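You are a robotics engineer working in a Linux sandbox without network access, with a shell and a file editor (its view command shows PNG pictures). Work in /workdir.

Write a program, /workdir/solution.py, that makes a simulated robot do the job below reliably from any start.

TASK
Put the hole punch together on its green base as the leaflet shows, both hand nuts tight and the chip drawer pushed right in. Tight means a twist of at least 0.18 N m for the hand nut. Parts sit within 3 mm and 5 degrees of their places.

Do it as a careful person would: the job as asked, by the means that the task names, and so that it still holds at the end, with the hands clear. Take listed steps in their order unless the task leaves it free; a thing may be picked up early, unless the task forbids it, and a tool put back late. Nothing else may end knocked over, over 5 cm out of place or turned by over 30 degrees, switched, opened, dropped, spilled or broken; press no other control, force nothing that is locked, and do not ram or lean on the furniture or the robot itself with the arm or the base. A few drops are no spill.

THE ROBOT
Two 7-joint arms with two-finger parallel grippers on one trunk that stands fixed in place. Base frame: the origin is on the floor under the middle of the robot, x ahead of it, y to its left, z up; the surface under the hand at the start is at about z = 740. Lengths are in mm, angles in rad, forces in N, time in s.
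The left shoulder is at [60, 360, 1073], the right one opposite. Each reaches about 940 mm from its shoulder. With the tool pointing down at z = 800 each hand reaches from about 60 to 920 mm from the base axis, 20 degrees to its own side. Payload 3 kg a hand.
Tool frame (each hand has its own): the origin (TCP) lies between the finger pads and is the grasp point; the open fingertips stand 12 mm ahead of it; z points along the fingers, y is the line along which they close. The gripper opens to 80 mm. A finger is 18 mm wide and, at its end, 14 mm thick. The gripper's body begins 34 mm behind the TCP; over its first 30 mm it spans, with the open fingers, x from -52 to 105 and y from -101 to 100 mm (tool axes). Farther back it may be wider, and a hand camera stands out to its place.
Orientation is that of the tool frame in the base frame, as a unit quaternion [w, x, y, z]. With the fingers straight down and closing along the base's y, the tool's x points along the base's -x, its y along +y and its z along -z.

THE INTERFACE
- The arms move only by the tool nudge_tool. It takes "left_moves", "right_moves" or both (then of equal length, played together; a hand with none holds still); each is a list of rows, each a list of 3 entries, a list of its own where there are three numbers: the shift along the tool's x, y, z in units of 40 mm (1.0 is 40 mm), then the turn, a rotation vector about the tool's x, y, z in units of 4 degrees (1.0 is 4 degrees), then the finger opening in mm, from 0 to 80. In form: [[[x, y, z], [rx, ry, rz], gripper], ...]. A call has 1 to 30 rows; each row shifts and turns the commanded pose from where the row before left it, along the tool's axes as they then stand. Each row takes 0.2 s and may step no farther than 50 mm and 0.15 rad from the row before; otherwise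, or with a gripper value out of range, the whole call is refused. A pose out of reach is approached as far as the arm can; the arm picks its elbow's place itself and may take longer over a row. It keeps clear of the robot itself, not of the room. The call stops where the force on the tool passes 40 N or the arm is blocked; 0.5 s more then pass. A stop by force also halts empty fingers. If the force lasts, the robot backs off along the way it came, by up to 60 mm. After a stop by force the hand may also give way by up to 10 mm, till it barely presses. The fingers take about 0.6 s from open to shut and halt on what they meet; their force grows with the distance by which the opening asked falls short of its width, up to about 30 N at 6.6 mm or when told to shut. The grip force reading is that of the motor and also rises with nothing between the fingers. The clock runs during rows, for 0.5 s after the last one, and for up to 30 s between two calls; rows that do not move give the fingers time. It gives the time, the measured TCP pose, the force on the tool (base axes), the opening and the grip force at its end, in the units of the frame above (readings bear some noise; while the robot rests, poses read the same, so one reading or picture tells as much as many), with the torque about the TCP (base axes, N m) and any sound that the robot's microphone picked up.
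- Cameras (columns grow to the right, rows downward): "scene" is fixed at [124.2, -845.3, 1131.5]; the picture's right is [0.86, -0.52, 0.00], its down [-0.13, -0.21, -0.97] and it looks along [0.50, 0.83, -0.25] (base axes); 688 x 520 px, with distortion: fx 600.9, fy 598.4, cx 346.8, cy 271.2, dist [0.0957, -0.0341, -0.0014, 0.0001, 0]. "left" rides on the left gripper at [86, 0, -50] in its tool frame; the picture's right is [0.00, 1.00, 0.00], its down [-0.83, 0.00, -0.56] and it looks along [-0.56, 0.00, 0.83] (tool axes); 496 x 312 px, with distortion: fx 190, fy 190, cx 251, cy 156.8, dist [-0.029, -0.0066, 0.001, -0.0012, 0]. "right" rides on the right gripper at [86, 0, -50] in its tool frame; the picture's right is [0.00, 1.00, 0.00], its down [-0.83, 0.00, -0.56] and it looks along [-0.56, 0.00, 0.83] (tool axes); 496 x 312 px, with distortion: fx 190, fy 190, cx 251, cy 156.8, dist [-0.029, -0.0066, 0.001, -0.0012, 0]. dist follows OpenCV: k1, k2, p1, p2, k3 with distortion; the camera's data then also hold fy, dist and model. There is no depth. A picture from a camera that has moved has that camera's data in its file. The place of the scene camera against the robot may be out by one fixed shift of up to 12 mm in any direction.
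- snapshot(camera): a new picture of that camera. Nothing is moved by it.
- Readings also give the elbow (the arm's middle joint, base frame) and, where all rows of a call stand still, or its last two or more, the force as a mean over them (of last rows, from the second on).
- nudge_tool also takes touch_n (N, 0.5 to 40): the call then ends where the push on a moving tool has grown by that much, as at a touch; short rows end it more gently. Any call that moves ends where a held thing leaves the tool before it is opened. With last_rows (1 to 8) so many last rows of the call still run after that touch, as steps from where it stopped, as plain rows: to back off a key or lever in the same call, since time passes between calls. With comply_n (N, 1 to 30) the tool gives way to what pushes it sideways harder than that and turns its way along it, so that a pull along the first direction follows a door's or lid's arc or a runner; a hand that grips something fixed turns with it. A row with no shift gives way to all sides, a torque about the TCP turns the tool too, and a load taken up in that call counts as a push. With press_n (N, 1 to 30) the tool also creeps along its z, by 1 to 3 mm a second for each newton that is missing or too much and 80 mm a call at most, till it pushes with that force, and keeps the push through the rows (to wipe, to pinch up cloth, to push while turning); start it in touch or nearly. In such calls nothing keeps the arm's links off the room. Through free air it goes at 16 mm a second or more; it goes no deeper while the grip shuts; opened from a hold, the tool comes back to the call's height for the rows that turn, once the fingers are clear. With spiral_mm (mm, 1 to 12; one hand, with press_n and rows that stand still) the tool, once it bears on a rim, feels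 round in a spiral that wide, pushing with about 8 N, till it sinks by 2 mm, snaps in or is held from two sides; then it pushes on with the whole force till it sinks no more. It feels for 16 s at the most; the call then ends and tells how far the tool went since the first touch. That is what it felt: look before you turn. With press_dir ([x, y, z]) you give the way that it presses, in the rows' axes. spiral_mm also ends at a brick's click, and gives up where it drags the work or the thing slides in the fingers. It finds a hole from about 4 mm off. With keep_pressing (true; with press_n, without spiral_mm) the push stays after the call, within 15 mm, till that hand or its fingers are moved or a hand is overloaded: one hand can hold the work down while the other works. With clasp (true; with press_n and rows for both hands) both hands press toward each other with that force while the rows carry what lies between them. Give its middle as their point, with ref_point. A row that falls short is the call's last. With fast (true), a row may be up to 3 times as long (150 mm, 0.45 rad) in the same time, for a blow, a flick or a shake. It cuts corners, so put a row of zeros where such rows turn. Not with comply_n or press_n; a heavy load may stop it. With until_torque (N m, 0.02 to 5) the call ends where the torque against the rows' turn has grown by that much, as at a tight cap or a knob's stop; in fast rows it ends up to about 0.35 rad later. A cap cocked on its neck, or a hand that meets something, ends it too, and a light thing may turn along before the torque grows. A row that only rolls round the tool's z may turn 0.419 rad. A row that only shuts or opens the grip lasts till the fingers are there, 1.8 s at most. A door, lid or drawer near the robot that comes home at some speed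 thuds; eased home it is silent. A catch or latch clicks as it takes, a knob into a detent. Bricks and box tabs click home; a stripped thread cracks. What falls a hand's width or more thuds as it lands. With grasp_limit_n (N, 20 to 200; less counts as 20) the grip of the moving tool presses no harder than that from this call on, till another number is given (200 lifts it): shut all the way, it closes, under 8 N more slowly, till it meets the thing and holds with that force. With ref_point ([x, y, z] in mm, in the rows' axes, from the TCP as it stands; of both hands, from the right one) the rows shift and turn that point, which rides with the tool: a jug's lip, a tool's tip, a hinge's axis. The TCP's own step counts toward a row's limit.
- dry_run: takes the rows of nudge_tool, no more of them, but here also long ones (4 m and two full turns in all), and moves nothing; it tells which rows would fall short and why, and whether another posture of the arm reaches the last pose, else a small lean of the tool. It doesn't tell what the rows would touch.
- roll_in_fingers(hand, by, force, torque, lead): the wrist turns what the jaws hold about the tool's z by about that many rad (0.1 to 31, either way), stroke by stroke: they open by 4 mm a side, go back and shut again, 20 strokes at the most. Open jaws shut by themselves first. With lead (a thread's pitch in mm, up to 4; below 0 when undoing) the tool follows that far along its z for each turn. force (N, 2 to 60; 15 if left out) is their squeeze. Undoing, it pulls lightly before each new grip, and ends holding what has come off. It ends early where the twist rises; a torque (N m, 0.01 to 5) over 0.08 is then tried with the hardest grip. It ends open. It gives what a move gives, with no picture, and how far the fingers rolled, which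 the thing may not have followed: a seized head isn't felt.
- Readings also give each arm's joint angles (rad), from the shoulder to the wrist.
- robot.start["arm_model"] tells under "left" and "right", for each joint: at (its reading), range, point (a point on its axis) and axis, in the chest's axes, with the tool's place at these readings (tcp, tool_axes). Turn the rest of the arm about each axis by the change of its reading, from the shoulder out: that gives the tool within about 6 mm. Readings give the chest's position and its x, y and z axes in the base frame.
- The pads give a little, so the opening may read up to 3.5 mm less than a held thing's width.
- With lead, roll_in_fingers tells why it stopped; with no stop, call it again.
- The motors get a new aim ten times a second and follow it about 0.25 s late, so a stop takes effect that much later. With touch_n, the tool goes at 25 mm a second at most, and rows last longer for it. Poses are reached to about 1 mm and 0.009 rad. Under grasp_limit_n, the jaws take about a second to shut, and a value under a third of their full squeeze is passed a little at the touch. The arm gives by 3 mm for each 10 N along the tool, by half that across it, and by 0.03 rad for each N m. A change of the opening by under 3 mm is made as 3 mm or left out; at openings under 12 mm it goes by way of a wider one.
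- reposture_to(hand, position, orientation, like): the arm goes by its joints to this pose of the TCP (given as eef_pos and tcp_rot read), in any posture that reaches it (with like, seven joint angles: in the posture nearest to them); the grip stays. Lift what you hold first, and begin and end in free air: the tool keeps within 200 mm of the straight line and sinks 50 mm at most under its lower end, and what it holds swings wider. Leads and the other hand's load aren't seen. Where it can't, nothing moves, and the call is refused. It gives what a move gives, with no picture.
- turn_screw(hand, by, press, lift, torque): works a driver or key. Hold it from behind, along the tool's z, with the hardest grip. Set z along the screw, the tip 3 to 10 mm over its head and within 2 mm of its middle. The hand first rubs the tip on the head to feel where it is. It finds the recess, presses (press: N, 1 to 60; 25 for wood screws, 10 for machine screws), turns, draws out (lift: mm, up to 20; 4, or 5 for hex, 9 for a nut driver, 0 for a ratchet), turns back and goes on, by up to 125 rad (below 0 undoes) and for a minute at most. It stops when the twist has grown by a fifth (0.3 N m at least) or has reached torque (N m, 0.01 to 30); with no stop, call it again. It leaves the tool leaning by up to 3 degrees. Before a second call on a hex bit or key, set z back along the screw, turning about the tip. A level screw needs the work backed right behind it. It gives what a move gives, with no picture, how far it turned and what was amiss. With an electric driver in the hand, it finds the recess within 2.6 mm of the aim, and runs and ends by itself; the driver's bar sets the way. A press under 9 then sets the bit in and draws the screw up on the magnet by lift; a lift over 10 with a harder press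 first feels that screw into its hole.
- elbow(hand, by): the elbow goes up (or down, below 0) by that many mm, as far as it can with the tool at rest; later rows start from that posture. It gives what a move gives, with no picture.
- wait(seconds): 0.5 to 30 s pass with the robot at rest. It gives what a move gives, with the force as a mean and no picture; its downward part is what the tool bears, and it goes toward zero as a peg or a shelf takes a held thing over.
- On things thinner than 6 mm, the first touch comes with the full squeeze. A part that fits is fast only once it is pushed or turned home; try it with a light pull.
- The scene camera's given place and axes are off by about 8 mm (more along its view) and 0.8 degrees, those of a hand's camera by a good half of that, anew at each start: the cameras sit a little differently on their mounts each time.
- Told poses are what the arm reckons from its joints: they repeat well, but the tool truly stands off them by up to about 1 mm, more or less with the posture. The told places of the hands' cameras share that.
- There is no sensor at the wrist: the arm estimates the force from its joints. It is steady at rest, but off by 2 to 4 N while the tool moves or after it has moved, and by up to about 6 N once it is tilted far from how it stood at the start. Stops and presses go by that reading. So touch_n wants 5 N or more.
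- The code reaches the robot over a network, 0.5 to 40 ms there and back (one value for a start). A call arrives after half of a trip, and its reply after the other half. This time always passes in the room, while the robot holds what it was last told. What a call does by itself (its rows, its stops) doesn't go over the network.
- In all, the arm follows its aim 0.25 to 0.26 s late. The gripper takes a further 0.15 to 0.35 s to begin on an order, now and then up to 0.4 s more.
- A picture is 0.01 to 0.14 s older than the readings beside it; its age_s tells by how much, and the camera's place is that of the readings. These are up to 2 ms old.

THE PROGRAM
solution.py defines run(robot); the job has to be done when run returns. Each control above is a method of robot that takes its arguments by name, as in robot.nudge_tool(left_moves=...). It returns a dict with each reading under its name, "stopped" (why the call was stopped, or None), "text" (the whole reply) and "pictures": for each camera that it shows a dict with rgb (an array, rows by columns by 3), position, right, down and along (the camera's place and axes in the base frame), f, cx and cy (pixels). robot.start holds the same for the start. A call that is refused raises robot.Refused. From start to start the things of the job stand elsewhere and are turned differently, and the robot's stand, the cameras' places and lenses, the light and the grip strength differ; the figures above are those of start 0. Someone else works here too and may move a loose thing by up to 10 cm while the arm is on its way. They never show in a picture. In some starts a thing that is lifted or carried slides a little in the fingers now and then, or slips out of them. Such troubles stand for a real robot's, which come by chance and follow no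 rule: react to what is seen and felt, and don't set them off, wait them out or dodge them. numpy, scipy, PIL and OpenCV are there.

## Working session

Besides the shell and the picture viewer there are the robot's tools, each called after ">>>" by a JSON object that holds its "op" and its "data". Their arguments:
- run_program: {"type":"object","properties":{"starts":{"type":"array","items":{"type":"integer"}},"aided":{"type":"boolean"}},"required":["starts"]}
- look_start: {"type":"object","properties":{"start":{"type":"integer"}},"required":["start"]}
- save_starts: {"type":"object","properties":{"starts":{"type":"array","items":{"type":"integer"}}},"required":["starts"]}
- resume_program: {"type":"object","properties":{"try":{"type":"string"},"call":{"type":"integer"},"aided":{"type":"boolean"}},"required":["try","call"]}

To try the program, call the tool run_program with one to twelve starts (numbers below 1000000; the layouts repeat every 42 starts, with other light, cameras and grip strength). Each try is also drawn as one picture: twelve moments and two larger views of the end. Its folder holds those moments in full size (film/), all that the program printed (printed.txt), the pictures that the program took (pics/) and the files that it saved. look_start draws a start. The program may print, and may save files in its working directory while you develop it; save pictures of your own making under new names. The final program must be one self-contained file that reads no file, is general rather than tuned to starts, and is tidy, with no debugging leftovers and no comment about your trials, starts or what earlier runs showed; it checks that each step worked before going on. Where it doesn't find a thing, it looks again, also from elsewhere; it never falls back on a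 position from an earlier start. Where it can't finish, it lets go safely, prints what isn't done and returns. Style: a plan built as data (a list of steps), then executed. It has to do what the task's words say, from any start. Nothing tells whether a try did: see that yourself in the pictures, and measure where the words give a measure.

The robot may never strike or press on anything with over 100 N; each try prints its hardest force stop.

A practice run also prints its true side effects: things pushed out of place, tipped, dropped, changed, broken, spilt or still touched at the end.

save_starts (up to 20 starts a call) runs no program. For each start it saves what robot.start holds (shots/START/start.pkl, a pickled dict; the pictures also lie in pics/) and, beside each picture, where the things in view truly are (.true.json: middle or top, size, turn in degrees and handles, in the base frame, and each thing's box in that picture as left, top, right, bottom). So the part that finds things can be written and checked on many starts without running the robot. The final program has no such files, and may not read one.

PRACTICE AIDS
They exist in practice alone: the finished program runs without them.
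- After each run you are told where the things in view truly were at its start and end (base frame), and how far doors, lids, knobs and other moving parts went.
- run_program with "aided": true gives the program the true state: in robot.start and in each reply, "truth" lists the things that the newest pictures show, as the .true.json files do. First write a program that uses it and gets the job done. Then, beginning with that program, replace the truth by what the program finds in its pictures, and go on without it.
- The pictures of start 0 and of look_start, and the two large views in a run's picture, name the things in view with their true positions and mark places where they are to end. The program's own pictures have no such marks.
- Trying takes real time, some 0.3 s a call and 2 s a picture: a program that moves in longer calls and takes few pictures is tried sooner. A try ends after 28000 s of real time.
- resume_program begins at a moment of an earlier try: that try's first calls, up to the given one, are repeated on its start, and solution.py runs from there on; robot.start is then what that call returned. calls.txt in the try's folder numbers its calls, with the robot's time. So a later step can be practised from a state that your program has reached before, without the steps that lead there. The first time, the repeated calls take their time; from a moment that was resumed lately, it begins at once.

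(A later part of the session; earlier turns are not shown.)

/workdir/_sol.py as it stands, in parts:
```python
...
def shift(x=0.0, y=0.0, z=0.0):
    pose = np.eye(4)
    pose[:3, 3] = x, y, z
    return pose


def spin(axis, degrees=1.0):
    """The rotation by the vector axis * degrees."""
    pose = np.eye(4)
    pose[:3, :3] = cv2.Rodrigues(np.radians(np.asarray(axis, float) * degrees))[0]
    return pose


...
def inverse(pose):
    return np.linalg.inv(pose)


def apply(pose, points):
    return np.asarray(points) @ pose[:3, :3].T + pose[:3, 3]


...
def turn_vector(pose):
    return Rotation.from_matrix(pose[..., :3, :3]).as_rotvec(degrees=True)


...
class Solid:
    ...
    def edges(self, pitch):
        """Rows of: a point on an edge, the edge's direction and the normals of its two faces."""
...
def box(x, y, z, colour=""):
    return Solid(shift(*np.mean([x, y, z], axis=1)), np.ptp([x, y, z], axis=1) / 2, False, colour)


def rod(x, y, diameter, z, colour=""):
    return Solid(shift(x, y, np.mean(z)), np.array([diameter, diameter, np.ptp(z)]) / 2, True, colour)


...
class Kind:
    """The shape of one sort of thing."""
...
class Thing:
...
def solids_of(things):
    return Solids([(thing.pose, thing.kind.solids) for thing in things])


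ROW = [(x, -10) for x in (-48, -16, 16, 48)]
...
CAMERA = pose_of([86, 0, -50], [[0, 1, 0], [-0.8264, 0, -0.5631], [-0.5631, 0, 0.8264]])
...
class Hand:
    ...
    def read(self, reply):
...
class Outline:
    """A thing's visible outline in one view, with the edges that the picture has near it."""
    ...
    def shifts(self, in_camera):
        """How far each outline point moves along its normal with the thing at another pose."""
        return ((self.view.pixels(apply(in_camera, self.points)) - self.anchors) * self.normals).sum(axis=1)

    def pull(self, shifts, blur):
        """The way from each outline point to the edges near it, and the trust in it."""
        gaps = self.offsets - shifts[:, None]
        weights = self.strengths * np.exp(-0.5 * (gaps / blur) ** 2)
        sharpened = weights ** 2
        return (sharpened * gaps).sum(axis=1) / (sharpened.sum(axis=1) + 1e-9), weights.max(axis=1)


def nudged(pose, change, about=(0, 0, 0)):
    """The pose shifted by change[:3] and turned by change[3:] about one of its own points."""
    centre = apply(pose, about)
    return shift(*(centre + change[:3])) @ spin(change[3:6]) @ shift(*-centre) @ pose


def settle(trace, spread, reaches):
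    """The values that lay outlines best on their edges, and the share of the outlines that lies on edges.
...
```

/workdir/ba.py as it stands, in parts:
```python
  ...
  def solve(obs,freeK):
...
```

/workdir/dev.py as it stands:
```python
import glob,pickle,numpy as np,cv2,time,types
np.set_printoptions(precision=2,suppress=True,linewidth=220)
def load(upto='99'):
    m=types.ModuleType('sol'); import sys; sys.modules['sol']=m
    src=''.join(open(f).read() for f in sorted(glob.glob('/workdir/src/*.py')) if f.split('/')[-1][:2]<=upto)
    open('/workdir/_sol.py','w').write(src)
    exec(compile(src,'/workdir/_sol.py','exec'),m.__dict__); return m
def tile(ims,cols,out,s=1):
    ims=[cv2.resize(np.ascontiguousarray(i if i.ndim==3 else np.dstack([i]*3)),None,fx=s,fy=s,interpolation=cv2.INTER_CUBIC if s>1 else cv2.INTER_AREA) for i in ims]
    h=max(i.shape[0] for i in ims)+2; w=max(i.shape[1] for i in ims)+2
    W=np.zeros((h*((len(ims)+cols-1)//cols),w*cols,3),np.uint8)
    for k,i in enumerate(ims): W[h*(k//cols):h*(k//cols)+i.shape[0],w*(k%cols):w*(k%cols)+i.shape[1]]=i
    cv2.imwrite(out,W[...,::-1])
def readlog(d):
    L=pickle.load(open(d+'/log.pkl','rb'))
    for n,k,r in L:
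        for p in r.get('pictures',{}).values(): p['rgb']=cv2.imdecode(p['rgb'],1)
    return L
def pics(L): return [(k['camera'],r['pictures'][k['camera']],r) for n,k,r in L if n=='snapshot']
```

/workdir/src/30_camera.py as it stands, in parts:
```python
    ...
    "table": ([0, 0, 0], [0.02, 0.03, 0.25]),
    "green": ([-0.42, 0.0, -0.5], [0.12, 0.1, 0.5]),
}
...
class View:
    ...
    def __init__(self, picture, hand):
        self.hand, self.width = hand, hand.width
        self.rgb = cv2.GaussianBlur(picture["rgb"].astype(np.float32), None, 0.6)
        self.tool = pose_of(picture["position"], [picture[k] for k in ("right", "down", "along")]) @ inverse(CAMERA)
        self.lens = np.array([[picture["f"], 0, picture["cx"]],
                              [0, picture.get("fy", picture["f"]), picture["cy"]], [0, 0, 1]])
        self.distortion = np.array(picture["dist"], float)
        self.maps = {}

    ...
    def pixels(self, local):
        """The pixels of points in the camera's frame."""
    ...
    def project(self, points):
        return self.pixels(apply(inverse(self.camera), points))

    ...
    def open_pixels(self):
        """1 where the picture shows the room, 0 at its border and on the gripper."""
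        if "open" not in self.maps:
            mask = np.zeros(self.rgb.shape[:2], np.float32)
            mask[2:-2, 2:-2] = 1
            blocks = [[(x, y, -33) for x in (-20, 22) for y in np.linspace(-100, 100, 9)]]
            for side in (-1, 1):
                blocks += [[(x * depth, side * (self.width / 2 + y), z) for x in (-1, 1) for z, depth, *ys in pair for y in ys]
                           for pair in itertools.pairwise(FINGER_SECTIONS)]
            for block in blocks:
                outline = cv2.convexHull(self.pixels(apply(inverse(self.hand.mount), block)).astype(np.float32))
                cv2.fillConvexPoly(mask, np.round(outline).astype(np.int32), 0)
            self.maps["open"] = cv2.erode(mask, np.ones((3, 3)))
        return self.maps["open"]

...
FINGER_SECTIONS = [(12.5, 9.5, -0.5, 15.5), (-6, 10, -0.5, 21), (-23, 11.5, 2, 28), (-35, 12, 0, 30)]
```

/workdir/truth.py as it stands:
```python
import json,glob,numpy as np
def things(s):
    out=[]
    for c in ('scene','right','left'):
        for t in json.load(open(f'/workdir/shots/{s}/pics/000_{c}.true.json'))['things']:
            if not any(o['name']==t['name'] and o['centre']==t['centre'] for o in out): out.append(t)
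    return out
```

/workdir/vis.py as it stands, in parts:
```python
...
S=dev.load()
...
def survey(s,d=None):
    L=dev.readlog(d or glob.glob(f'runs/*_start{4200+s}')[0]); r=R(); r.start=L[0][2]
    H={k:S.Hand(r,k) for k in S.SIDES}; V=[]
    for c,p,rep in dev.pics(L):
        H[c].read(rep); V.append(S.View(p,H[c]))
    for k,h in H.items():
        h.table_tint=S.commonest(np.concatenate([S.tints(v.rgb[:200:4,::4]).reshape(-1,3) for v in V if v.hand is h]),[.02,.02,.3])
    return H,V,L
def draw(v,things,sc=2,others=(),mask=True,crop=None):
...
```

View /workdir/v/a.png

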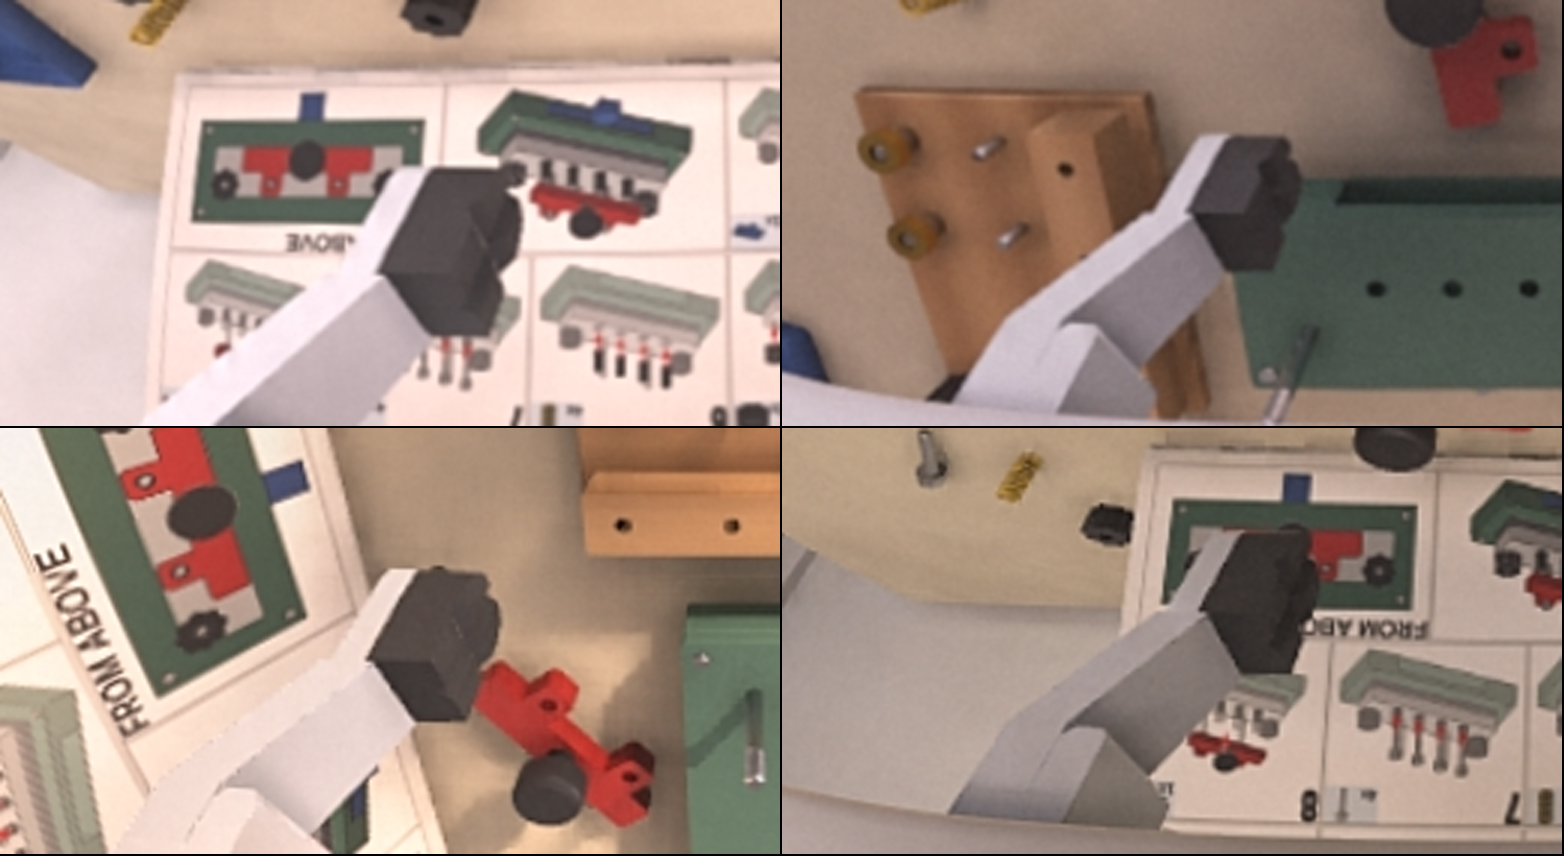

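```bash
cd /workdir && sed -i 's/H\[c\].read(rep); V.append/V.append/' vis.py && sed -i 's/    "green": (\[-0.42, 0.0, -0.5\], \[0.12, 0.1, 0.5\]),/&\n    "steel": ([-0.08, 0.1, -0.2], [0.1, 0.08, 0.5]),/' src/30_camera.py && sed -i '/^from _sol/d' t.py && python t.py
```

```text
0 [681.33  99.96 740.25] -89.94 sup 0.41 [ 4.56 -1.1  -6.38  0.23  0.55  0.09 -4.18  0.71 13.41 -0.21  0.45  0.44] 1.4s
1 [679.84 100.52 741.66] -89.99 sup 0.37 [-1.11  4.44 -0.95  0.09  0.04  0.11 -3.3   3.81 -1.15 -0.13  0.17  0.52] 1.3s
2 [679.93   0.06 741.34] -89.93 sup 0.42 [-2.19 -0.77  0.24 -0.05 -0.55  0.35 -4.38  1.3   4.45 -0.43 -0.28  0.17] 1.3s
3 [629.53 100.67 740.76] -90.13 sup 0.43 [ 0.16  4.86 -0.99 -0.89 -0.16 -0.03 -6.31  1.    4.34  0.33  0.    0.56] 1.3s
4 [730.38 -51.06 741.02] -89.95 sup 0.35 [ 1.13  2.21 -7.19  0.28 -0.21  0.56  1.13 -1.1   7.23 -0.16  0.36  0.27] 1.4s
5 [679.15  49.71 741.13] -89.93 sup 0.45 [ 4.   -0.7   8.88 -0.39 -0.26  0.22  0.94 -0.67 -7.84 -0.26 -0.02  0.25] 1.4s
6 [579.83  49.26 740.86] -89.94 sup 0.44 [-0.06 -2.98 -1.32 -0.42  0.31 -0.46 -1.41 -1.36  5.8  -0.24  0.09 -0.51] 1.4s
7 [630.   149.45 741.15] -89.93 sup 0.45 [ 1.5  -4.96  6.22 -0.76 -0.59  0.28  4.75  0.3   4.48  0.03 -0.47 -0.44] 1.4s
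8 [630.17  50.75 742.38] -90.05 sup 0.35 [ 1.82 -1.1  -1.26 -0.28 -0.07  0.35 -4.99  4.52 -5.74  0.4   0.49 -0.62] 1.4s
9 [680.08  48.76 741.13] -89.97 sup 0.41 [ 1.38 -1.26 -1.61 -0.67 -1.03 -0.4   2.16  6.92  1.18 -0.71  0.62 -0.31] 1.3s
10 [580.63  49.84 740.71] -89.98 sup 0.44 [-0.86  1.84  9.23 -0.06  0.19  0.05 -2.33  4.25 -5.24 -0.32 -0.39 -0.34] 1.3s
11 [630.05  50.04 741.03] -89.91 sup 0.45 [ 1.12  0.85  3.12 -0.28  0.51 -0.59  1.28  0.1  -7.66  0.64  0.14 -0.25] 1.3s
12 [679.38  -0.52 740.15] -89.98 sup 0.35 [ 6.09 -0.08  3.   -0.28  0.05 -0.08  7.22  2.22 -2.77 -0.01 -0.22 -0.42] 1.3s
13 [629.7   -0.18 742.47] -89.97 sup 0.47 [-1.64 -1.26 -0.27 -0.38 -0.16  0.15 -5.06  2.03 -3.65 -0.22  0.39 -0.27] 1.4s
14 [580.37  -0.18 740.66] -90.03 sup 0.48 [-3.57 -3.3   1.29 -0.18 -0.17  0.22  1.84 -1.98  5.76 -0.61  0.12 -0.28] 1.4s
15 [679.82  99.76 742.03] -89.98 sup 0.44 [-2.85  1.96  4.06 -0.19 -0.22 -0.21 -1.35  7.01 -5.7   0.34  0.05  0.21] 1.4s
16 [580.45  99.12 739.9 ] -90.01 sup 0.39 [ 2.82  0.64 -3.13 -0.22  0.28  0.25 -3.26 -0.78 -1.78 -0.91 -0.01  0.1 ] 1.4s
17 [630.06 100.89 741.75] -90.05 sup 0.40 [-1.96 -0.59 -6.29 -0.15  0.07  0.68  1.04  2.71 -7.05 -0.01  0.11 -0.48] 1.3s
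18 [579.21  49.84 740.53] -90.01 sup 0.43 [ 1.45 -3.31 12.7  -0.56  0.25 -0.06  7.83  2.58 -9.18  0.24 -0.22 -0.34] 1.4s
19 [681.34  49.44 741.66] -89.99 sup 0.37 [ 0.16  2.39  3.75 -0.88  0.1  -0.39 -1.11  4.44  0.76  0.58  0.59  0.11] 1.3s
20 [679.91  99.69 741.54] -90.06 sup 0.40 [ 2.51 -1.56  0.7  -0.13  0.55 -0.12  0.38  0.66 10.98 -0.21  0.61  0.35] 1.3s
21 [580.47 -50.39 740.49] -90.02 sup 0.43 [ 0.11 -5.79 -7.35  0.04 -0.12  0.05  0.93  1.46 -5.23 -0.11  0.67 -0.01] 1.4s
22 [579.68  99.8  741.25] -89.99 sup 0.44 [-7.71 -0.88  8.16  0.32 -0.28 -0.28  0.77  2.53  3.82  0.03  0.05 -0.48] 1.3s
23 [580.31  49.83 741.27] -90.00 sup 0.46 [-0.58 -0.15 -0.95 -0.   -0.38  0.37  1.02 -1.75  2.56 -0.36 -0.11  0.09] 1.3s
24 [579.47 149.3  741.15] -89.99 sup 0.43 [ 0.93  3.29 -6.02 -0.75 -0.51  0.06 -5.69  3.76 13.08 -0.28  0.26  0.44] 1.3s
25 [630.77 -49.99 740.76] -90.05 sup 0.41 [-1.83  3.08  5.08 -0.15  0.04 -0.15 -0.12  0.38  0.08 -0.26  1.17  0.11] 1.4s
26 [579.99  -0.51 741.18] -89.91 sup 0.40 [ 1.59 -0.2   0.3   0.13  0.15  0.04  6.24  4.34 -0.36 -0.01 -0.19 -0.44] 1.4s
27 [580.37  99.73 740.73] -89.93 sup 0.40 [-0.78 -5.43 -7.8  -0.54  0.08 -0.36  4.82  1.76 -3.28  0.35  0.07  0.27] 1.4s
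28 [630.35  49.79 740.15] -89.98 sup 0.43 [-0.52  1.18  7.74 -0.04 -0.5   0.13 -1.42 -0.27 -5.85 -0.73  0.   -0.35] 1.4s
29 [579.07 -50.41 740.6 ] -90.04 sup 0.42 [ 2.84 -1.93  2.38 -0.22 -0.18  0.24  4.83  1.18  5.6  -0.56 -0.03 -0.09] 1.4s
30 [579.83  49.65 741.07] -89.88 sup 0.42 [ 3.17  3.97  7.32  0.21 -0.12 -0.02  0.32  1.78 -5.43  0.25 -0.03 -0.63] 1.3s
31 [580.23 -50.15 740.74] -89.89 sup 0.43 [-1.13  4.35 -7.94 -0.68  0.18  0.21  5.7  -1.17 -1.92 -0.12  0.52  0.2 ] 1.4s
32 [579.55 149.35 740.72] -89.94 sup 0.42 [ 6.53 -0.58  0.54  0.04  0.2   0.36 -1.06 -2.68 -3.1   0.31  0.13 -0.2 ] 1.3s
33 [578.33  -1.02 740.88] -90.04 sup 0.40 [ 0.82  2.64 -2.17 -0.37  0.64 -0.31 -2.04 -0.29  5.04  0.1   0.48  0.04] 1.3s
34 [630.5   50.25 741.15] -90.07 sup 0.45 [ 4.62  3.79 -7.42  0.4   0.18 -0.16 -0.33  9.55 -0.74  0.1   0.44  0.02] 1.3s
35 [630.58 -49.73 740.51] -90.02 sup 0.44 [ 7.12  1.59  4.55  0.45  0.06  0.03 -0.79 -0.96 -2.03 -0.08  0.04  0.22] 1.3s
36 [680.47  49.34 741.95] -90.11 sup 0.42 [ 0.72  0.58 -1.33 -0.27  0.32  0.23  0.78 -1.03  6.24 -0.41  0.24 -0.06] 1.4s
37 [580.11  49.54 741.38] -89.93 sup 0.44 [-0.07 -8.24 -1.81 -0.09 -0.19  0.18 -0.23  1.12  3.47 -0.56 -0.18 -0.  ] 1.3s
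38 [580.65  98.67 740.31] -90.05 sup 0.38 [ 1.96 -3.53  3.86 -0.19 -0.01  0.43 -2.63 -1.61 -7.91 -0.   -0.08  0.25] 1.4s
39 [579.51  99.57 740.58] -89.96 sup 0.45 [ 2.02  3.02 -2.1   0.21  0.03 -0.48 -2.69  2.26  5.3  -0.15  0.14  0.15] 1.3s
40 [680.64  99.66 740.42] -90.04 sup 0.46 [-1.24  2.94  0.85 -0.76 -0.06  0.36  3.15  0.26  3.38 -0.36  0.52 -0.51] 1.3s
41 [681.08  99.79 741.34] -89.99 sup 0.46 [ 0.99  1.05  1.06 -0.3   0.18 -0.38 -3.23 -1.97 -6.1  -0.07  0.37 -0.39] 1.4s
```

View /workdir/v/a.png

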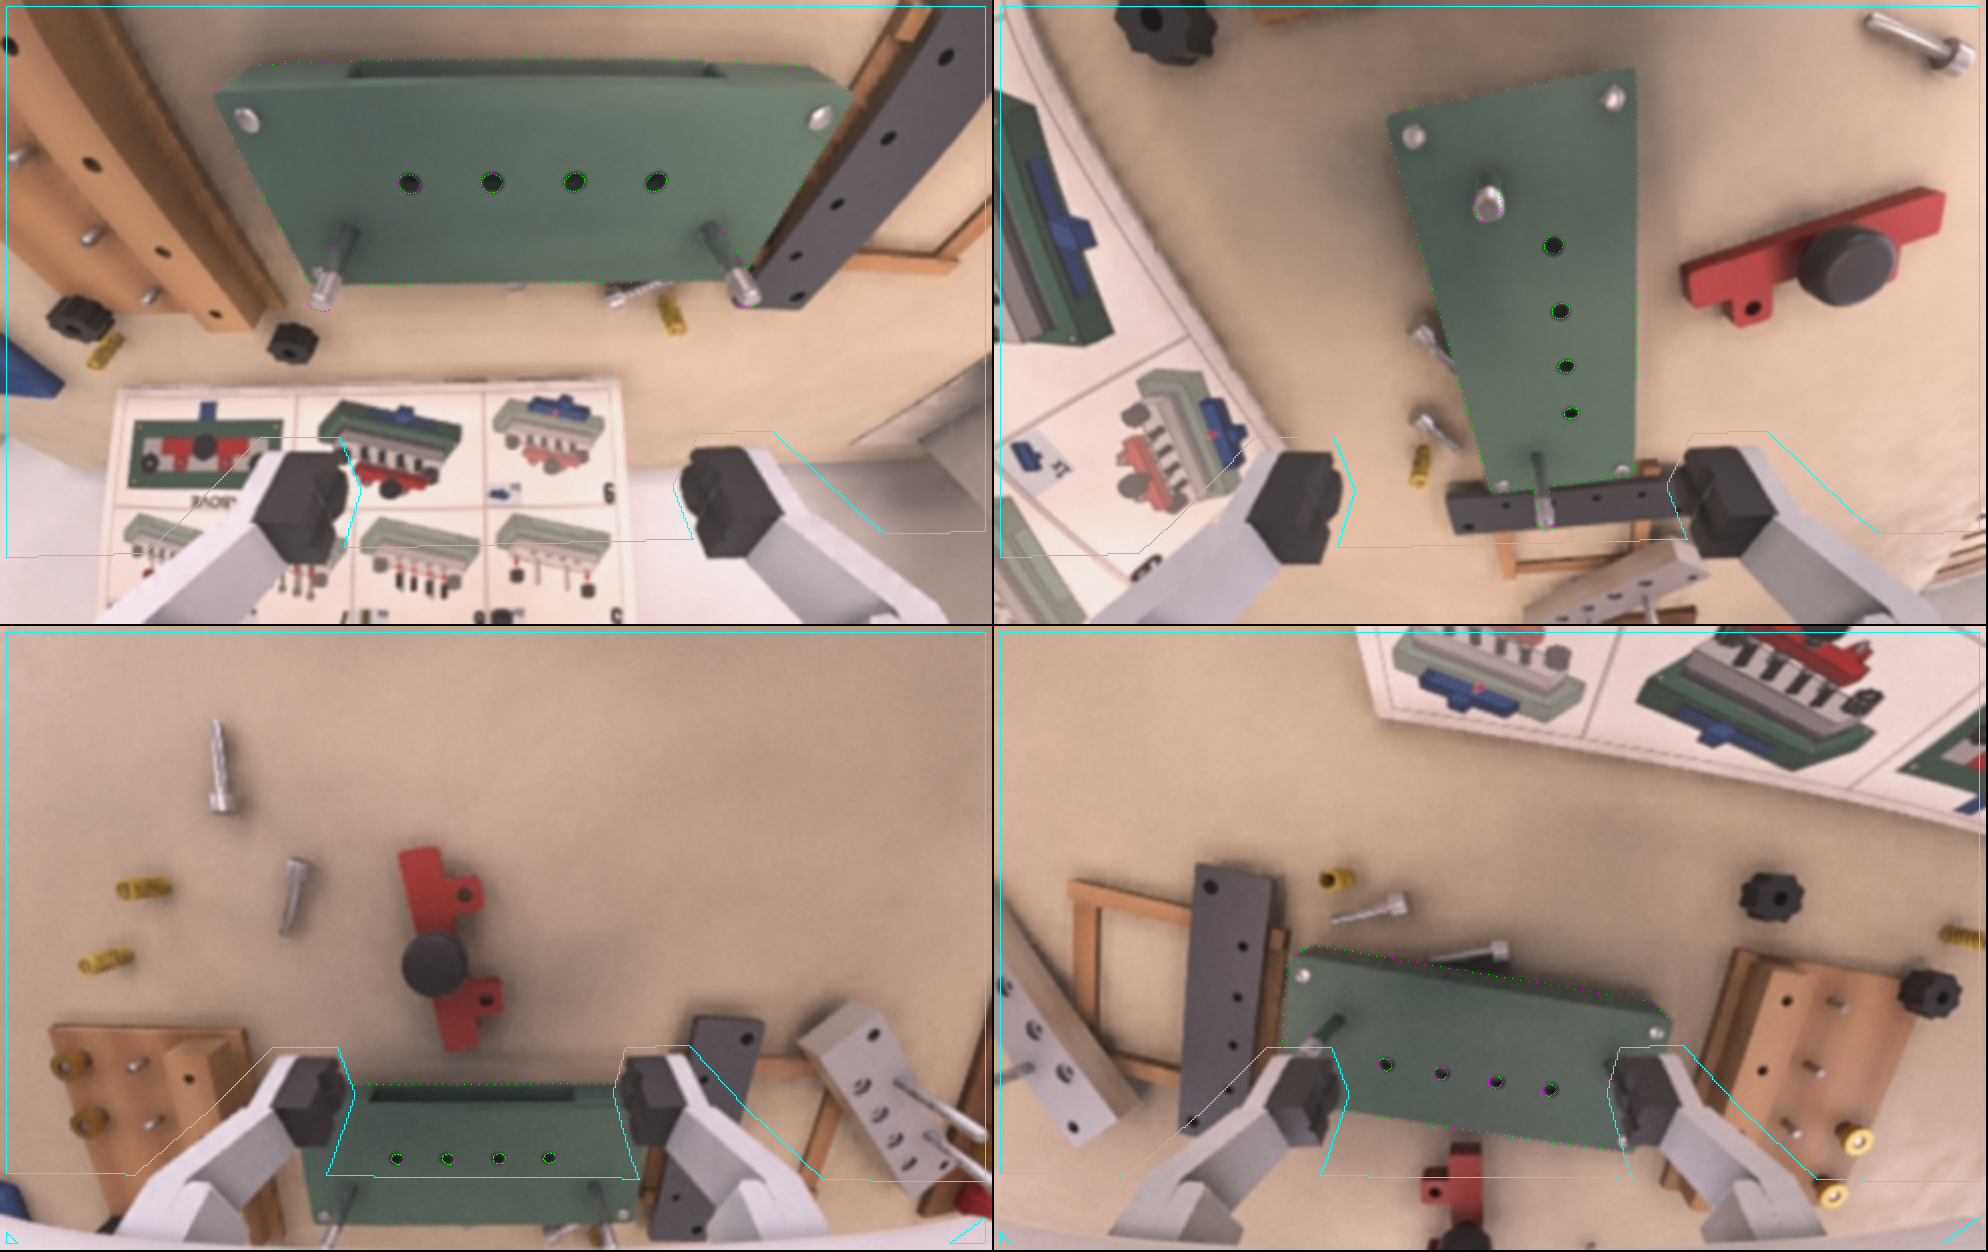

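```bash
cd /workdir && sed -i 's/blocks = \[\[(x, y, -33) for x in (-20, 22) for y in np.linspace(-100, 100, 9)\]\]/blocks = [[(x, y, z) for x, z in ((-19, -40), (19, -60)) for y in np.linspace(-130, 130, 9)]]/; s/^FINGER_SECTIONS = .*/FINGER_SECTIONS = [(12.2, 9.2, 0, 14), (-6, 9.2, 0, 15), (-23, 11.5, 9, 27), (-50, 12, 0, 28)]/' src/30_camera.py && sed -i 's/    "steel": .*/&\n    "black": ([-0.1, 0.1, -1.1], [0.08, 0.08, 0.35]),/' src/30_camera.py && cat > t.py <<'E'
from vis import *
import copy
globals().update({k:v for k,v in S.__dict__.items() if k[0]!='_'})
cal=pickle.load(open('cal.pkl','rb'))
def mk(bd,pd):
    B=Kind("base", [box((-bd[0], bd[0]), (-bd[1], bd[2]), (bd[3], bd[4]), "green")],[rod(x, y, bd[5], (20, bd[4]), "green") for x, y in ROW], pitch=5)
    P=Kind('pads',[box((pd[0],pd[1]),sorted((s*41,s*pd[2])),(pd[3],pd[4]),'black') for s in (-1,1)],pitch=.4)
    k=np.abs(P.edges[:,0,1])>42.5; P.edges,P.edge_colours,P.rim=P.edges[k],P.edge_colours[k],P.rim[k]
    return B,P
def calibrate(base,H,V,B,P,pads,zs,reaches):
    hs=list(H.values()); m0=[h.mount for h in hs]; none=solids_of([])
    mount=lambda x,i:m0[i]@nudged(np.eye(4),x[6+6*i:12+6*i])
    def trace(x,reach,pads=pads):
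        out=[]
        for i,h in enumerate(hs):
            h.mount=mount(x,i); vs=[v for v in V if v.hand is h]
            for v in vs:
                v.maps.pop('open',None)
                out.append((Outline(v,B,nudged(base,x[:6]),none,reach),lambda x,i=i,v=v:inverse(v.tool@mount(x,i))@nudged(base,x[:6])))
            if pads:
                w=copy.copy(vs[0]); w.rgb=np.mean([v.rgb for v in vs],0); w.maps={'open':np.ones(w.rgb.shape[:2],np.float32)}
                out.append((Outline(w,P,w.tool,none,reach),lambda x,i=i:inverse(mount(x,i))))
        return out
    x,sup=settle(trace,zs+[5,5,10,.7,.7,.7]*2,reaches)
    return Thing(B,nudged(base,x[:6]),sup),x,trace(x,4,True)
def normal_eq(o,kind,pose):
    g,w=o.pull(np.zeros(len(o.points)),1.2); e=kind.edges[o.kept]
    d=lambda D:((o.view.project(apply(pose,o.points+.1*D))-o.anchors)*o.normals).sum(1)/.1
    on=lambda N:((e[:,2]@N>.99)|(e[:,3]@N>.99))[:,None]*np.array(N)
    r=kind.rim[o.kept][:,None]; sy=np.sign(o.points[:,1:2])
    if kind.name=='base': D=[(on(X)+on(-X))*~r,on(-Y)*~r,on(Y)*~r,-on(-Z),on(Z),-.5*e[:,2]*r]
    else: D=[-on(-X),on(X),on(Y)+on(-Y),-on(-Z),on(Z)]
    J=np.transpose([d(x) for x in D]); return (J.T*w)@J,(J.T*w)@g
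if __name__=='__main__':
  bd=np.array([107.5,45,45,0,28,8.]); pd=np.array([-9,9,50,-6,12.])
  for it in range(5):
    B,P=mk(bd,pd); A={'base':[0,0],'pads':[0,0]}; sup=[]
    for s in range(it%2,42,2):
        H,V,L=survey(s); b0=cal[s][0]
        for k in H: H[k].mount=cal[s][1][k]
        true=shift(round((b0[0,3]-30)/50)*50+30,round(b0[1,3]/50)*50,740)@spin(Z,-90)
        b,x,tr=calibrate(true,H,V,B,P,False,[0]*6,(4,2)); sup.append(b.support)
        cal[s]=(true,{k:h.mount for k,h in H.items()})
        for o,f in tr:
            if len(o.points):
                k=P if (o.view.maps['open']==1).all() else B
                a,c=normal_eq(o,k,b.pose if k is B else o.view.tool); A[k.name][0]+=a; A[k.name][1]+=c
    db=np.linalg.solve(A['base'][0]+np.eye(6)*[1,1,1,1,1e9,1],A['base'][1]); dp=np.linalg.solve(A['pads'][0]+np.diag([300,300,1,300,300]),A['pads'][1])
    bd+=db*1.5; pd+=dp; print(bd,pd,np.mean(sup))
  ov=[o for o,f in tr if len(o.points) and (o.view.maps['open']==1).all()]
  dev.tile([draw(o.view,[Thing(P,o.view.tool)],4)[800:,300:1700] for o in ov]+[draw(V[1],[b],3)[500:]],1,'v/a.png')
  pickle.dump(cal,open('cal2.pkl','wb'))
E
python t.py
```

```text
[107.77  44.81  44.91   0.36  28.     7.83] [-8.94  8.9  49.85 -5.77 11.72] 0.4152551001089007
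[107.8   44.79  44.92   0.5   28.     7.84] [-8.99  8.82 49.65 -5.53 11.44] 0.4298515030945992
[107.77  44.74  44.97   0.43  28.     7.84] [-9.08  8.77 49.56 -5.34 11.11] 0.422950789345578
[107.78  44.76  44.94   0.51  28.     7.83] [-9.28  8.76 49.44 -5.11 10.79] 0.4299660711433992
[107.75  44.72  44.98   0.42  28.     7.84] [-9.45  8.72 49.4  -4.96 10.51] 0.423039894854402
```

View /workdir/v/a.png

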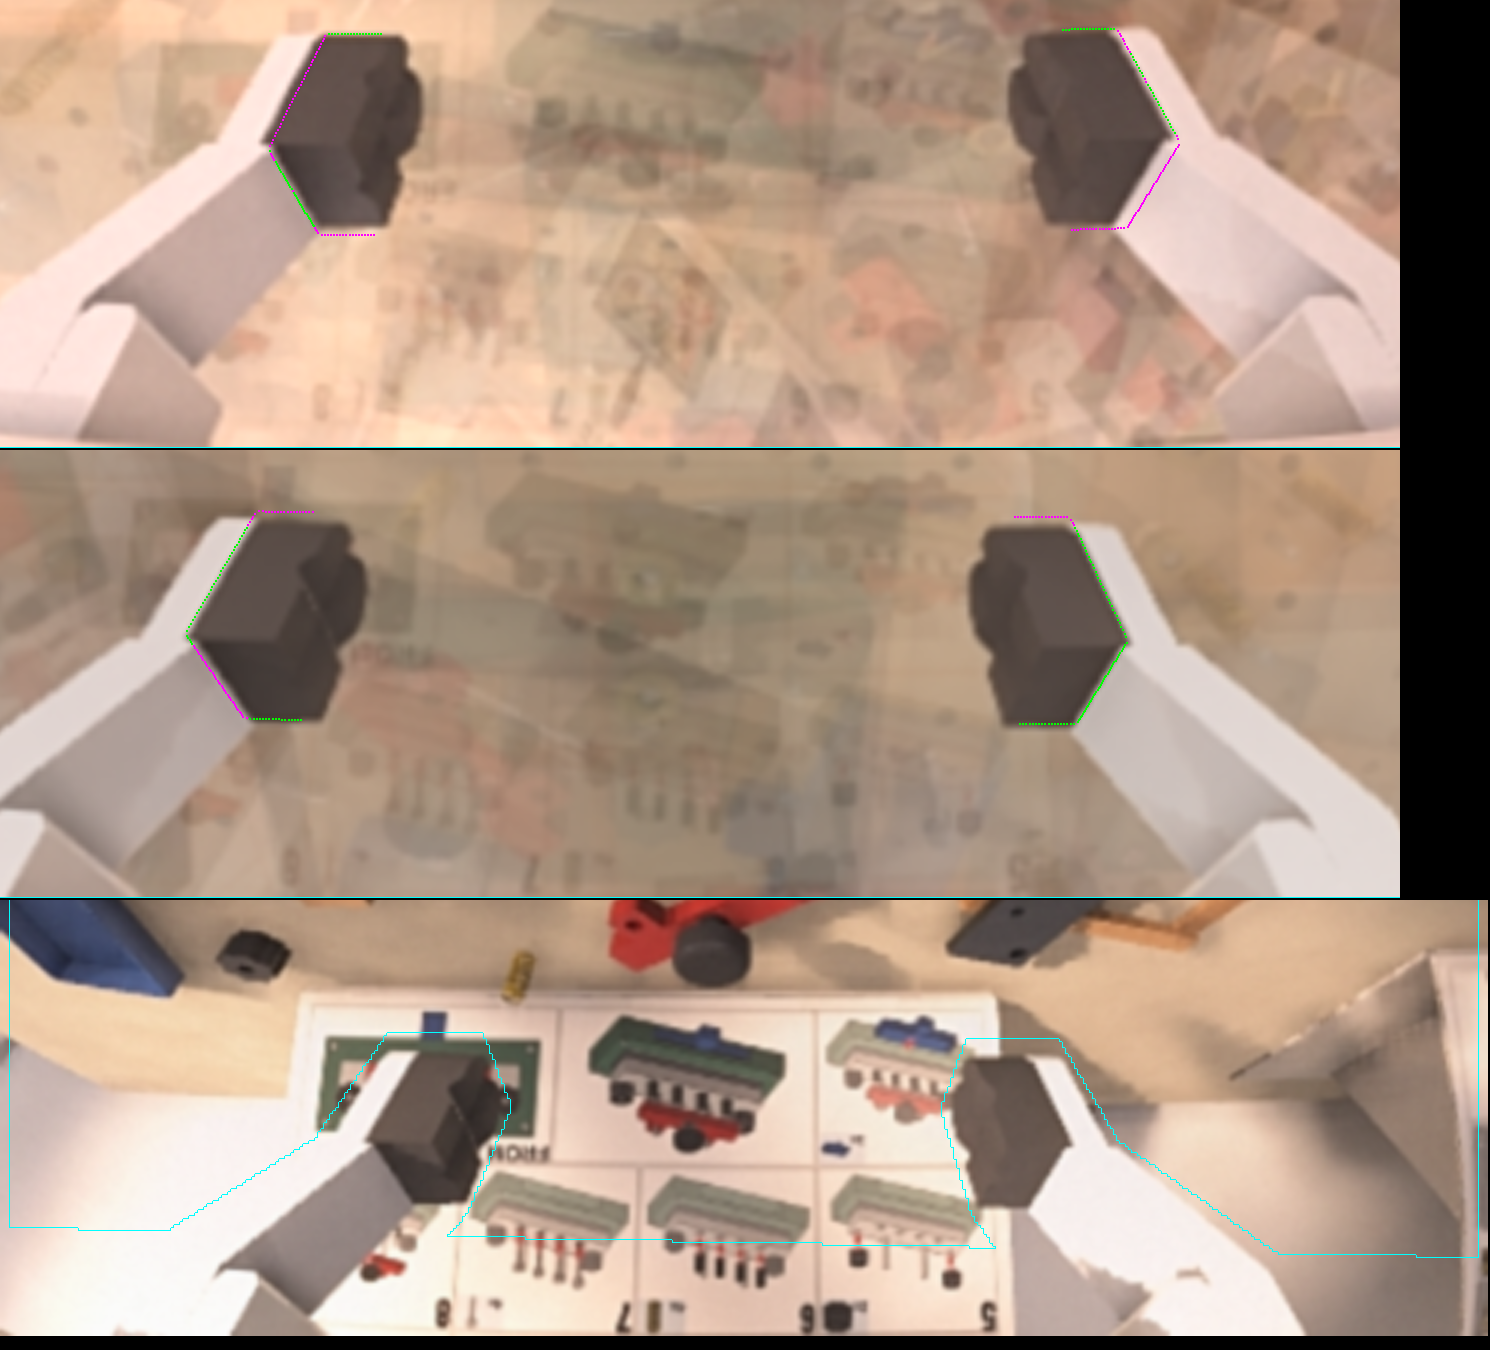

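```bash
cd /workdir && python - <<'E'
s=open('src/30_camera.py').read()
a=s.index("            mask = np.zeros(self.rgb"); b=s.index('            self.maps["open"] =')
s=s[:a]+'''            to_camera = inverse(self.hand.mount)
            mask = np.zeros(self.rgb.shape[:2], np.float32)
            mask[2:min(len(mask) - 2, int(self.pixels(apply(to_camera, [19, 70, -34]))[1])), 2:-2] = 1
            for side, sections in itertools.product((-1, 1), itertools.pairwise(FINGER_SECTIONS)):
                corners = [(x, side * (self.width / 2 + y), z) for z, depth, *ys in sections for x in (-depth, depth) for y in ys]
                outline = cv2.convexHull(self.pixels(apply(to_camera, corners)).astype(np.float32))
                cv2.fillConvexPoly(mask, np.round(outline).astype(np.int32), 0)
'''+s[b:]
s=s.replace("[(12.2, 9.2, 0, 14), (-6, 9.2, 0, 15), (-23, 11.5, 9, 27), (-50, 12, 0, 28)]","[(11.2, 9, 0.5, 14), (-5.5, 9, 0.5, 16), (-23, 11, 9, 27), (-38, 11, 0, 27)]")
open('src/30_camera.py','w').write(s)
s=open('t.py').read()
s=s[:s.index("if __name__")].replace("cal.pkl","cal2.pkl")+'''
if __name__=='__main__':
  bd=np.array([107.8,44.85,44.85,0.4,28,7.85]); pd=np.array([-8.8,8.8,49.4,-5.4,10.9])
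  for it in range(4):
    B,P=mk(bd,pd); A={'base':[0,0],'pads':[0,0]}; sup=[]; X6=[]; ps=[]
    for s in range(42) if it==3 else range(it%2,42,2):
        H,V,L=survey(s); true=cal[s][0]
        for k in H: H[k].mount=cal[s][1][k]
        b,x,tr=calibrate(true,H,V,B,P,True,[5,5,3,.2,.2,2],(5,3,2)); sup.append(b.support); X6.append(x[:6])
        cal[s]=(true,{k:h.mount for k,h in H.items()},b.pose)
        for o,f in tr:
            if len(o.points):
                k=P if (o.view.maps['open']==1).all() else B
                a,c=normal_eq(o,k,b.pose if k is B else o.view.tool); A[k.name][0]+=a; A[k.name][1]+=c
                if k is P: g,w=o.pull(np.zeros(len(o.points)),1.); ps.append(np.sqrt(w@g**2/w.sum()))
    T=np.array([[-1,1,0,0,0],[0,0,1,0,0],[0,0,0,1,0],[0,0,0,0,1]]).T
    db=np.linalg.solve(A['base'][0]+np.eye(6)*[1,1,1,1,1e9,1],A['base'][1]); dp=T@np.linalg.solve(T.T@A['pads'][0]@T,T.T@A['pads'][1])
    pd+=dp; print(db,pd,np.mean(sup),'base err',np.mean(X6,0),np.std(X6,0),'pad rms',np.mean(ps),np.max(ps))
  ov=[o for o,f in tr if len(o.points) and (o.view.maps['open']==1).all()]
  dev.tile([draw(o.view,[Thing(P,o.view.tool)],4)[800:,300:1700] for o in ov]+[draw(V[k],[b],3)[500:] for k in (1,9)],1,'v/a.png',.7)
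  pickle.dump(cal,open('cal3.pkl','wb'))
'''
open('t.py','w').write(s)
E
python t.py; cp t.py dims.py
```

```text
[-0.03  0.02  0.09  0.05 -0.    0.03] [-9.35  9.35 48.96 -5.75 10.03] 0.43547665781032 base err [-0.14 -0.51  0.97 -0.03  0.08  0.05] [0.53 0.41 0.38 0.09 0.13 0.09] pad rms 0.4674571493734505 0.5592735654461674
[ 0.01  0.    0.06  0.11 -0.   -0.  ] [-9.46  9.46 48.82 -5.82  8.69] 0.4562485005323242 base err [-0.22 -0.22  0.99 -0.03  0.06  0.06] [0.55 0.47 0.51 0.07 0.13 0.09] pad rms 0.3474920391136465 0.44784598355351396
[-0.06  0.    0.07  0.06 -0.    0.03] [-9.46  9.46 48.8  -5.79  8.39] 0.4679953499316961 base err [-0.11 -0.5   1.02 -0.02  0.08  0.05] [0.53 0.38 0.31 0.09 0.14 0.09] pad rms 0.3199710000449355 0.42664960172976074
[-0.04 -0.    0.05  0.09 -0.    0.01] [-9.46  9.46 48.76 -5.8   8.3 ] 0.4744339282132004 base err [-0.15 -0.36  0.96 -0.02  0.06  0.06] [0.54 0.46 0.41 0.08 0.13 0.09] pad rms 0.2727003617722151 0.4001617029320778
```

View /workdir/v/a.png

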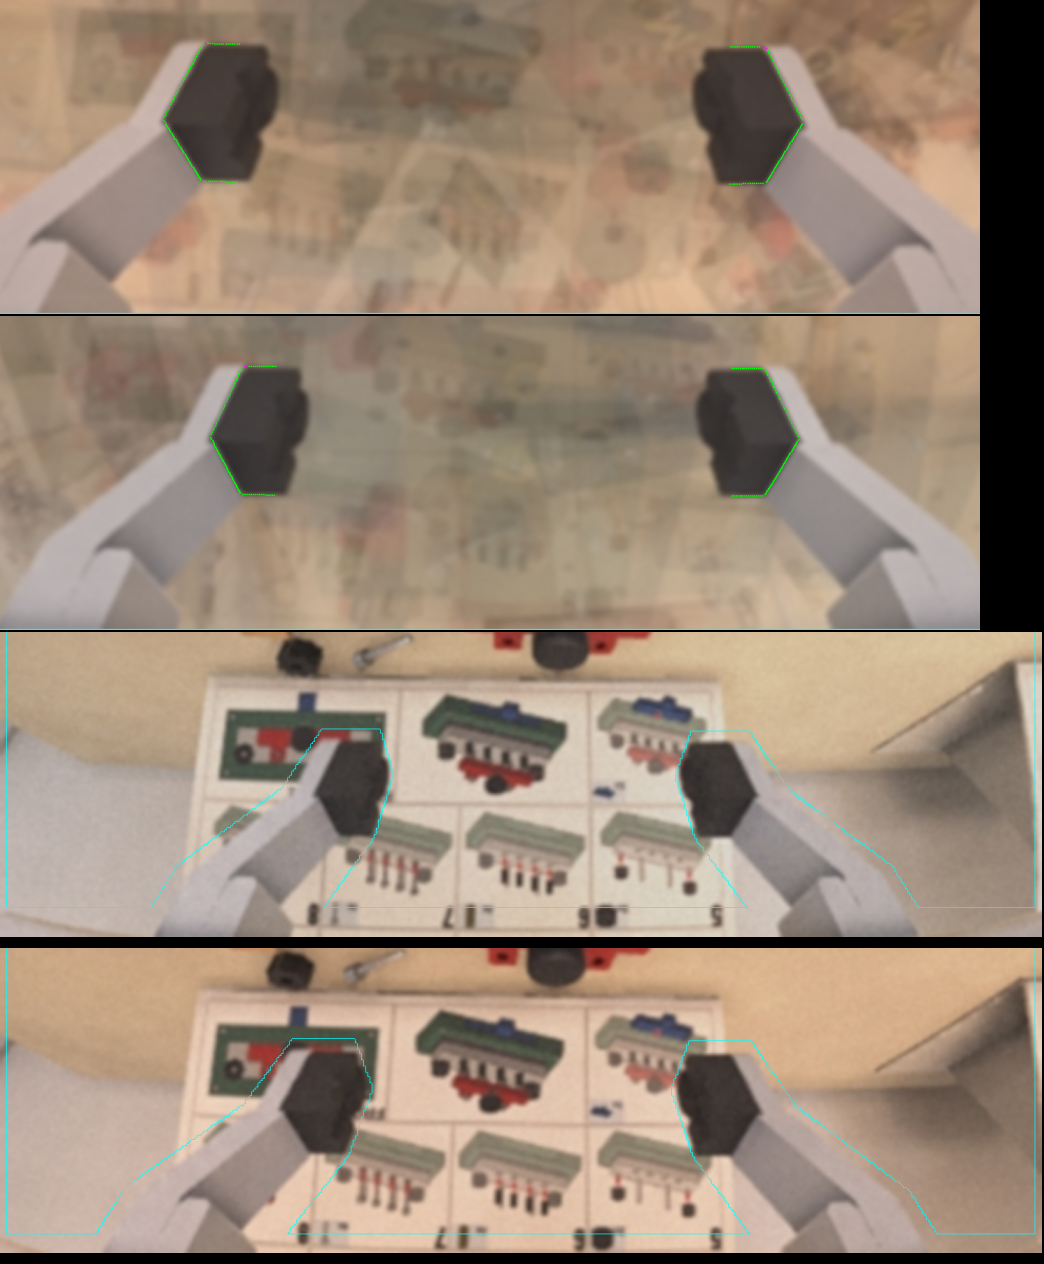

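```bash
cd /workdir && cat > t.py <<'E'
from dims import *
cal=pickle.load(open('cal3.pkl','rb'))
bd=np.array([107.8,44.85,44.85,0.4,28,7.85]); pd=np.array([-9.46,9.46,48.76,-5.8,8.3]); B,P=mk(bd,pd)
D=[];M=[]
for s in range(42):
    H,V,L=survey(s); true=cal[s][0]
    for k in H: H[k].mount=cal[s][1][k]
    b,x,tr=calibrate(true,H,V,B,P,False,[0]*6,(5,3,2))
    for k in H:
        G=H[k].mount@inverse(cal[s][1][k]); D.append(np.r_[G[:3,3],turn_vector(G)])
        G=inverse(CAMERA)@cal[s][1][k]; M.append(np.r_[G[:3,3],turn_vector(G)])
D=np.array(D)
for i in (0,1): print(D[i::2].mean(0),D[i::2].std(0))
print('mounts',np.mean(M,0),np.std(M,0))
E
python t.py
```

```text
[-0.    0.26  1.41  0.04 -0.12 -0.  ] [0.58 0.83 0.63 0.16 0.2  0.09]
[-0.17  0.5   0.38  0.07  0.1   0.11] [0.6  0.7  0.46 0.15 0.27 0.12]
mounts [ 0.01  1.06 -0.7  -0.03  0.13 -0.03] [3.13 2.61 5.47 0.37 0.29 0.31]
```

```bash
cd /workdir && cat > t.py <<'E'
from dims import *
cal=pickle.load(open('cal3.pkl','rb'))
bd=np.array([107.8,44.85,44.85,0.4,28,7.85]); pd=np.array([-9.55,9.35,48.76,-4.9,9.2]); B,P=mk(bd,pd)
out=[];A=0;c=0
for s in range(42):
    H,V,L=survey(s); true=cal[s][0]
    for k in H: H[k].mount=cal[s][1][k]
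    b,x,tr=calibrate(true,H,V,B,P,True,[5,5,3,.2,.2,2],(5,3,2))
    for h in H.values():
        Js=[];gs=[];ws=[];Hs=np.zeros((15,15));bs=np.zeros(15)
        for o,f in tr:
            if not len(o.points) or o.view.hand is not h: continue
            pad=(o.view.maps['open']==1).all(); pose=o.view.tool if pad else b.pose
            g,w=o.pull(np.zeros(len(o.points)),.8); C=inverse(o.view.camera)
            J=[o.shifts(nudged(np.eye(4),e*.01)@C@pose)/.01 for e in np.eye(6)]
            J+=[o.shifts(C@nudged(pose,e*.01))/.01*(not pad) for e in np.eye(6)]
            J+=[o.normals[:,0],o.normals[:,1],((o.anchors-o.view.lens[:2,2])*o.normals).sum(1)/100]
            J=np.array(J); Hs+=(J*w)@J.T; bs+=(J*w)@g
        Hs+=np.diag([0]*6+[1,1,1,10,10,1]+[0]*3)
        out.append(np.linalg.solve(Hs,bs)[-3:])
print(np.mean(out,0),np.std(out,0)); 
for s in (0,1,2): 
    H,V,L=survey(s); print(V[0].lens.ravel()[[0,4,2,5]],V[0].distortion*100,V[-1].lens.ravel()[[0,4,2,5]])
E
python t.py
```

```text
[-0.54 -0.2  -0.02] [0.34 0.45 0.21]
[190.  190.  251.  156.8] [-2.9  -0.66  0.1  -0.12  0.  ] [190.  190.  251.  156.8]
[190.  190.  251.  156.8] [-2.9  -0.66  0.1  -0.12  0.  ] [190.  190.  251.  156.8]
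[190.  190.  251.  156.8] [-2.9  -0.66  0.1  -0.12  0.  ] [190.  190.  251.  156.8]
```

```bash
cd /workdir && sed -i 's/picture\["cx"\]\],/picture["cx"] - 0.5],/; s/picture\["cy"\]\], \[0, 0, 1\]/picture["cy"] - 0.5], [0, 0, 1]/' src/30_camera.py && cat > t.py <<'E'
from dims import *
cal=pickle.load(open('cal3.pkl','rb'))
bd=np.array([107.8,44.85,44.85,0.4,28,7.85]); pd=np.array([-9.55,9.35,48.76,-4.9,9.2])
D={s:survey(s) for s in range(42)}
for it in range(3):
    B,P=mk(bd,pd); A={'base':[0,0],'pads':[0,0]}; sup=[]; X6=[]; ps=[]; G6=[]
    for s in range(42):
        H,V,L=D[s]; true=cal[s][0]
        for k in H: H[k].mount=cal[s][1][k]
        b,x,tr=calibrate(true,H,V,B,P,True,[5,5,3,.2,.2,2],(4,2)); sup.append(b.support); X6.append(x[:6])
        cal[s]=(true,{k:h.mount for k,h in H.items()},b.pose)
        for o,f in tr:
            if len(o.points):
                k=P if (o.view.maps['open']==1).all() else B
                a,c=normal_eq(o,k,b.pose if k is B else o.view.tool); A[k.name][0]+=a; A[k.name][1]+=c
                if k is P: g,w=o.pull(np.zeros(len(o.points)),1.); ps.append(np.sqrt(w@g**2/w.sum()))
        calibrate(true,H,V,B,P,False,[0]*6,(4,2))
        for k in H: G=H[k].mount@inverse(cal[s][1][k]); G6.append(np.r_[G[:3,3],turn_vector(G)])
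        for v in V: v.maps={}
    db=np.linalg.solve(A['base'][0]+np.eye(6)*[1,1,1,1,1e9,1],A['base'][1]); dp=np.linalg.solve(A['pads'][0]+np.eye(5)*20,A['pads'][1]); G=np.mean(G6,0)
    print(db,pd,'%.2f'%np.mean(sup),'base err',np.mean(X6,0),np.std(X6,0),'pad rms %.2f'%np.mean(ps),G)
    pd+=dp+G[[0,0,0,2,2]]*[1,1,0,1,1]
print(pd)
pickle.dump(cal,open('cal3.pkl','wb'))
E
python t.py
```

```text
[-0.06 -0.03  0.    0.1   0.    0.01] [-9.55  9.35 48.76 -4.9   9.2 ] 0.48 base err [ 0.02 -0.34  0.3  -0.02 -0.05  0.02] [0.53 0.44 0.41 0.08 0.14 0.09] pad rms 0.26 [ 0.1   0.17  0.17  0.02 -0.01  0.02]
[-0.05 -0.03  0.01  0.09  0.    0.01] [-9.47  9.47 48.75 -4.74  9.34] 0.48 base err [ 0.03 -0.34  0.16 -0.02 -0.07  0.02] [0.53 0.45 0.41 0.08 0.14 0.09] pad rms 0.26 [0.01 0.17 0.01 0.02 0.02 0.02]
[-0.05 -0.03  0.01  0.09  0.    0.01] [-9.45  9.5  48.74 -4.74  9.33] 0.48 base err [ 0.03 -0.34  0.16 -0.02 -0.07  0.02] [0.53 0.45 0.41 0.08 0.14 0.09] pad rms 0.26 [0.01 0.17 0.01 0.02 0.02 0.02]
[-9.43  9.51 48.73 -4.75  9.31]
```

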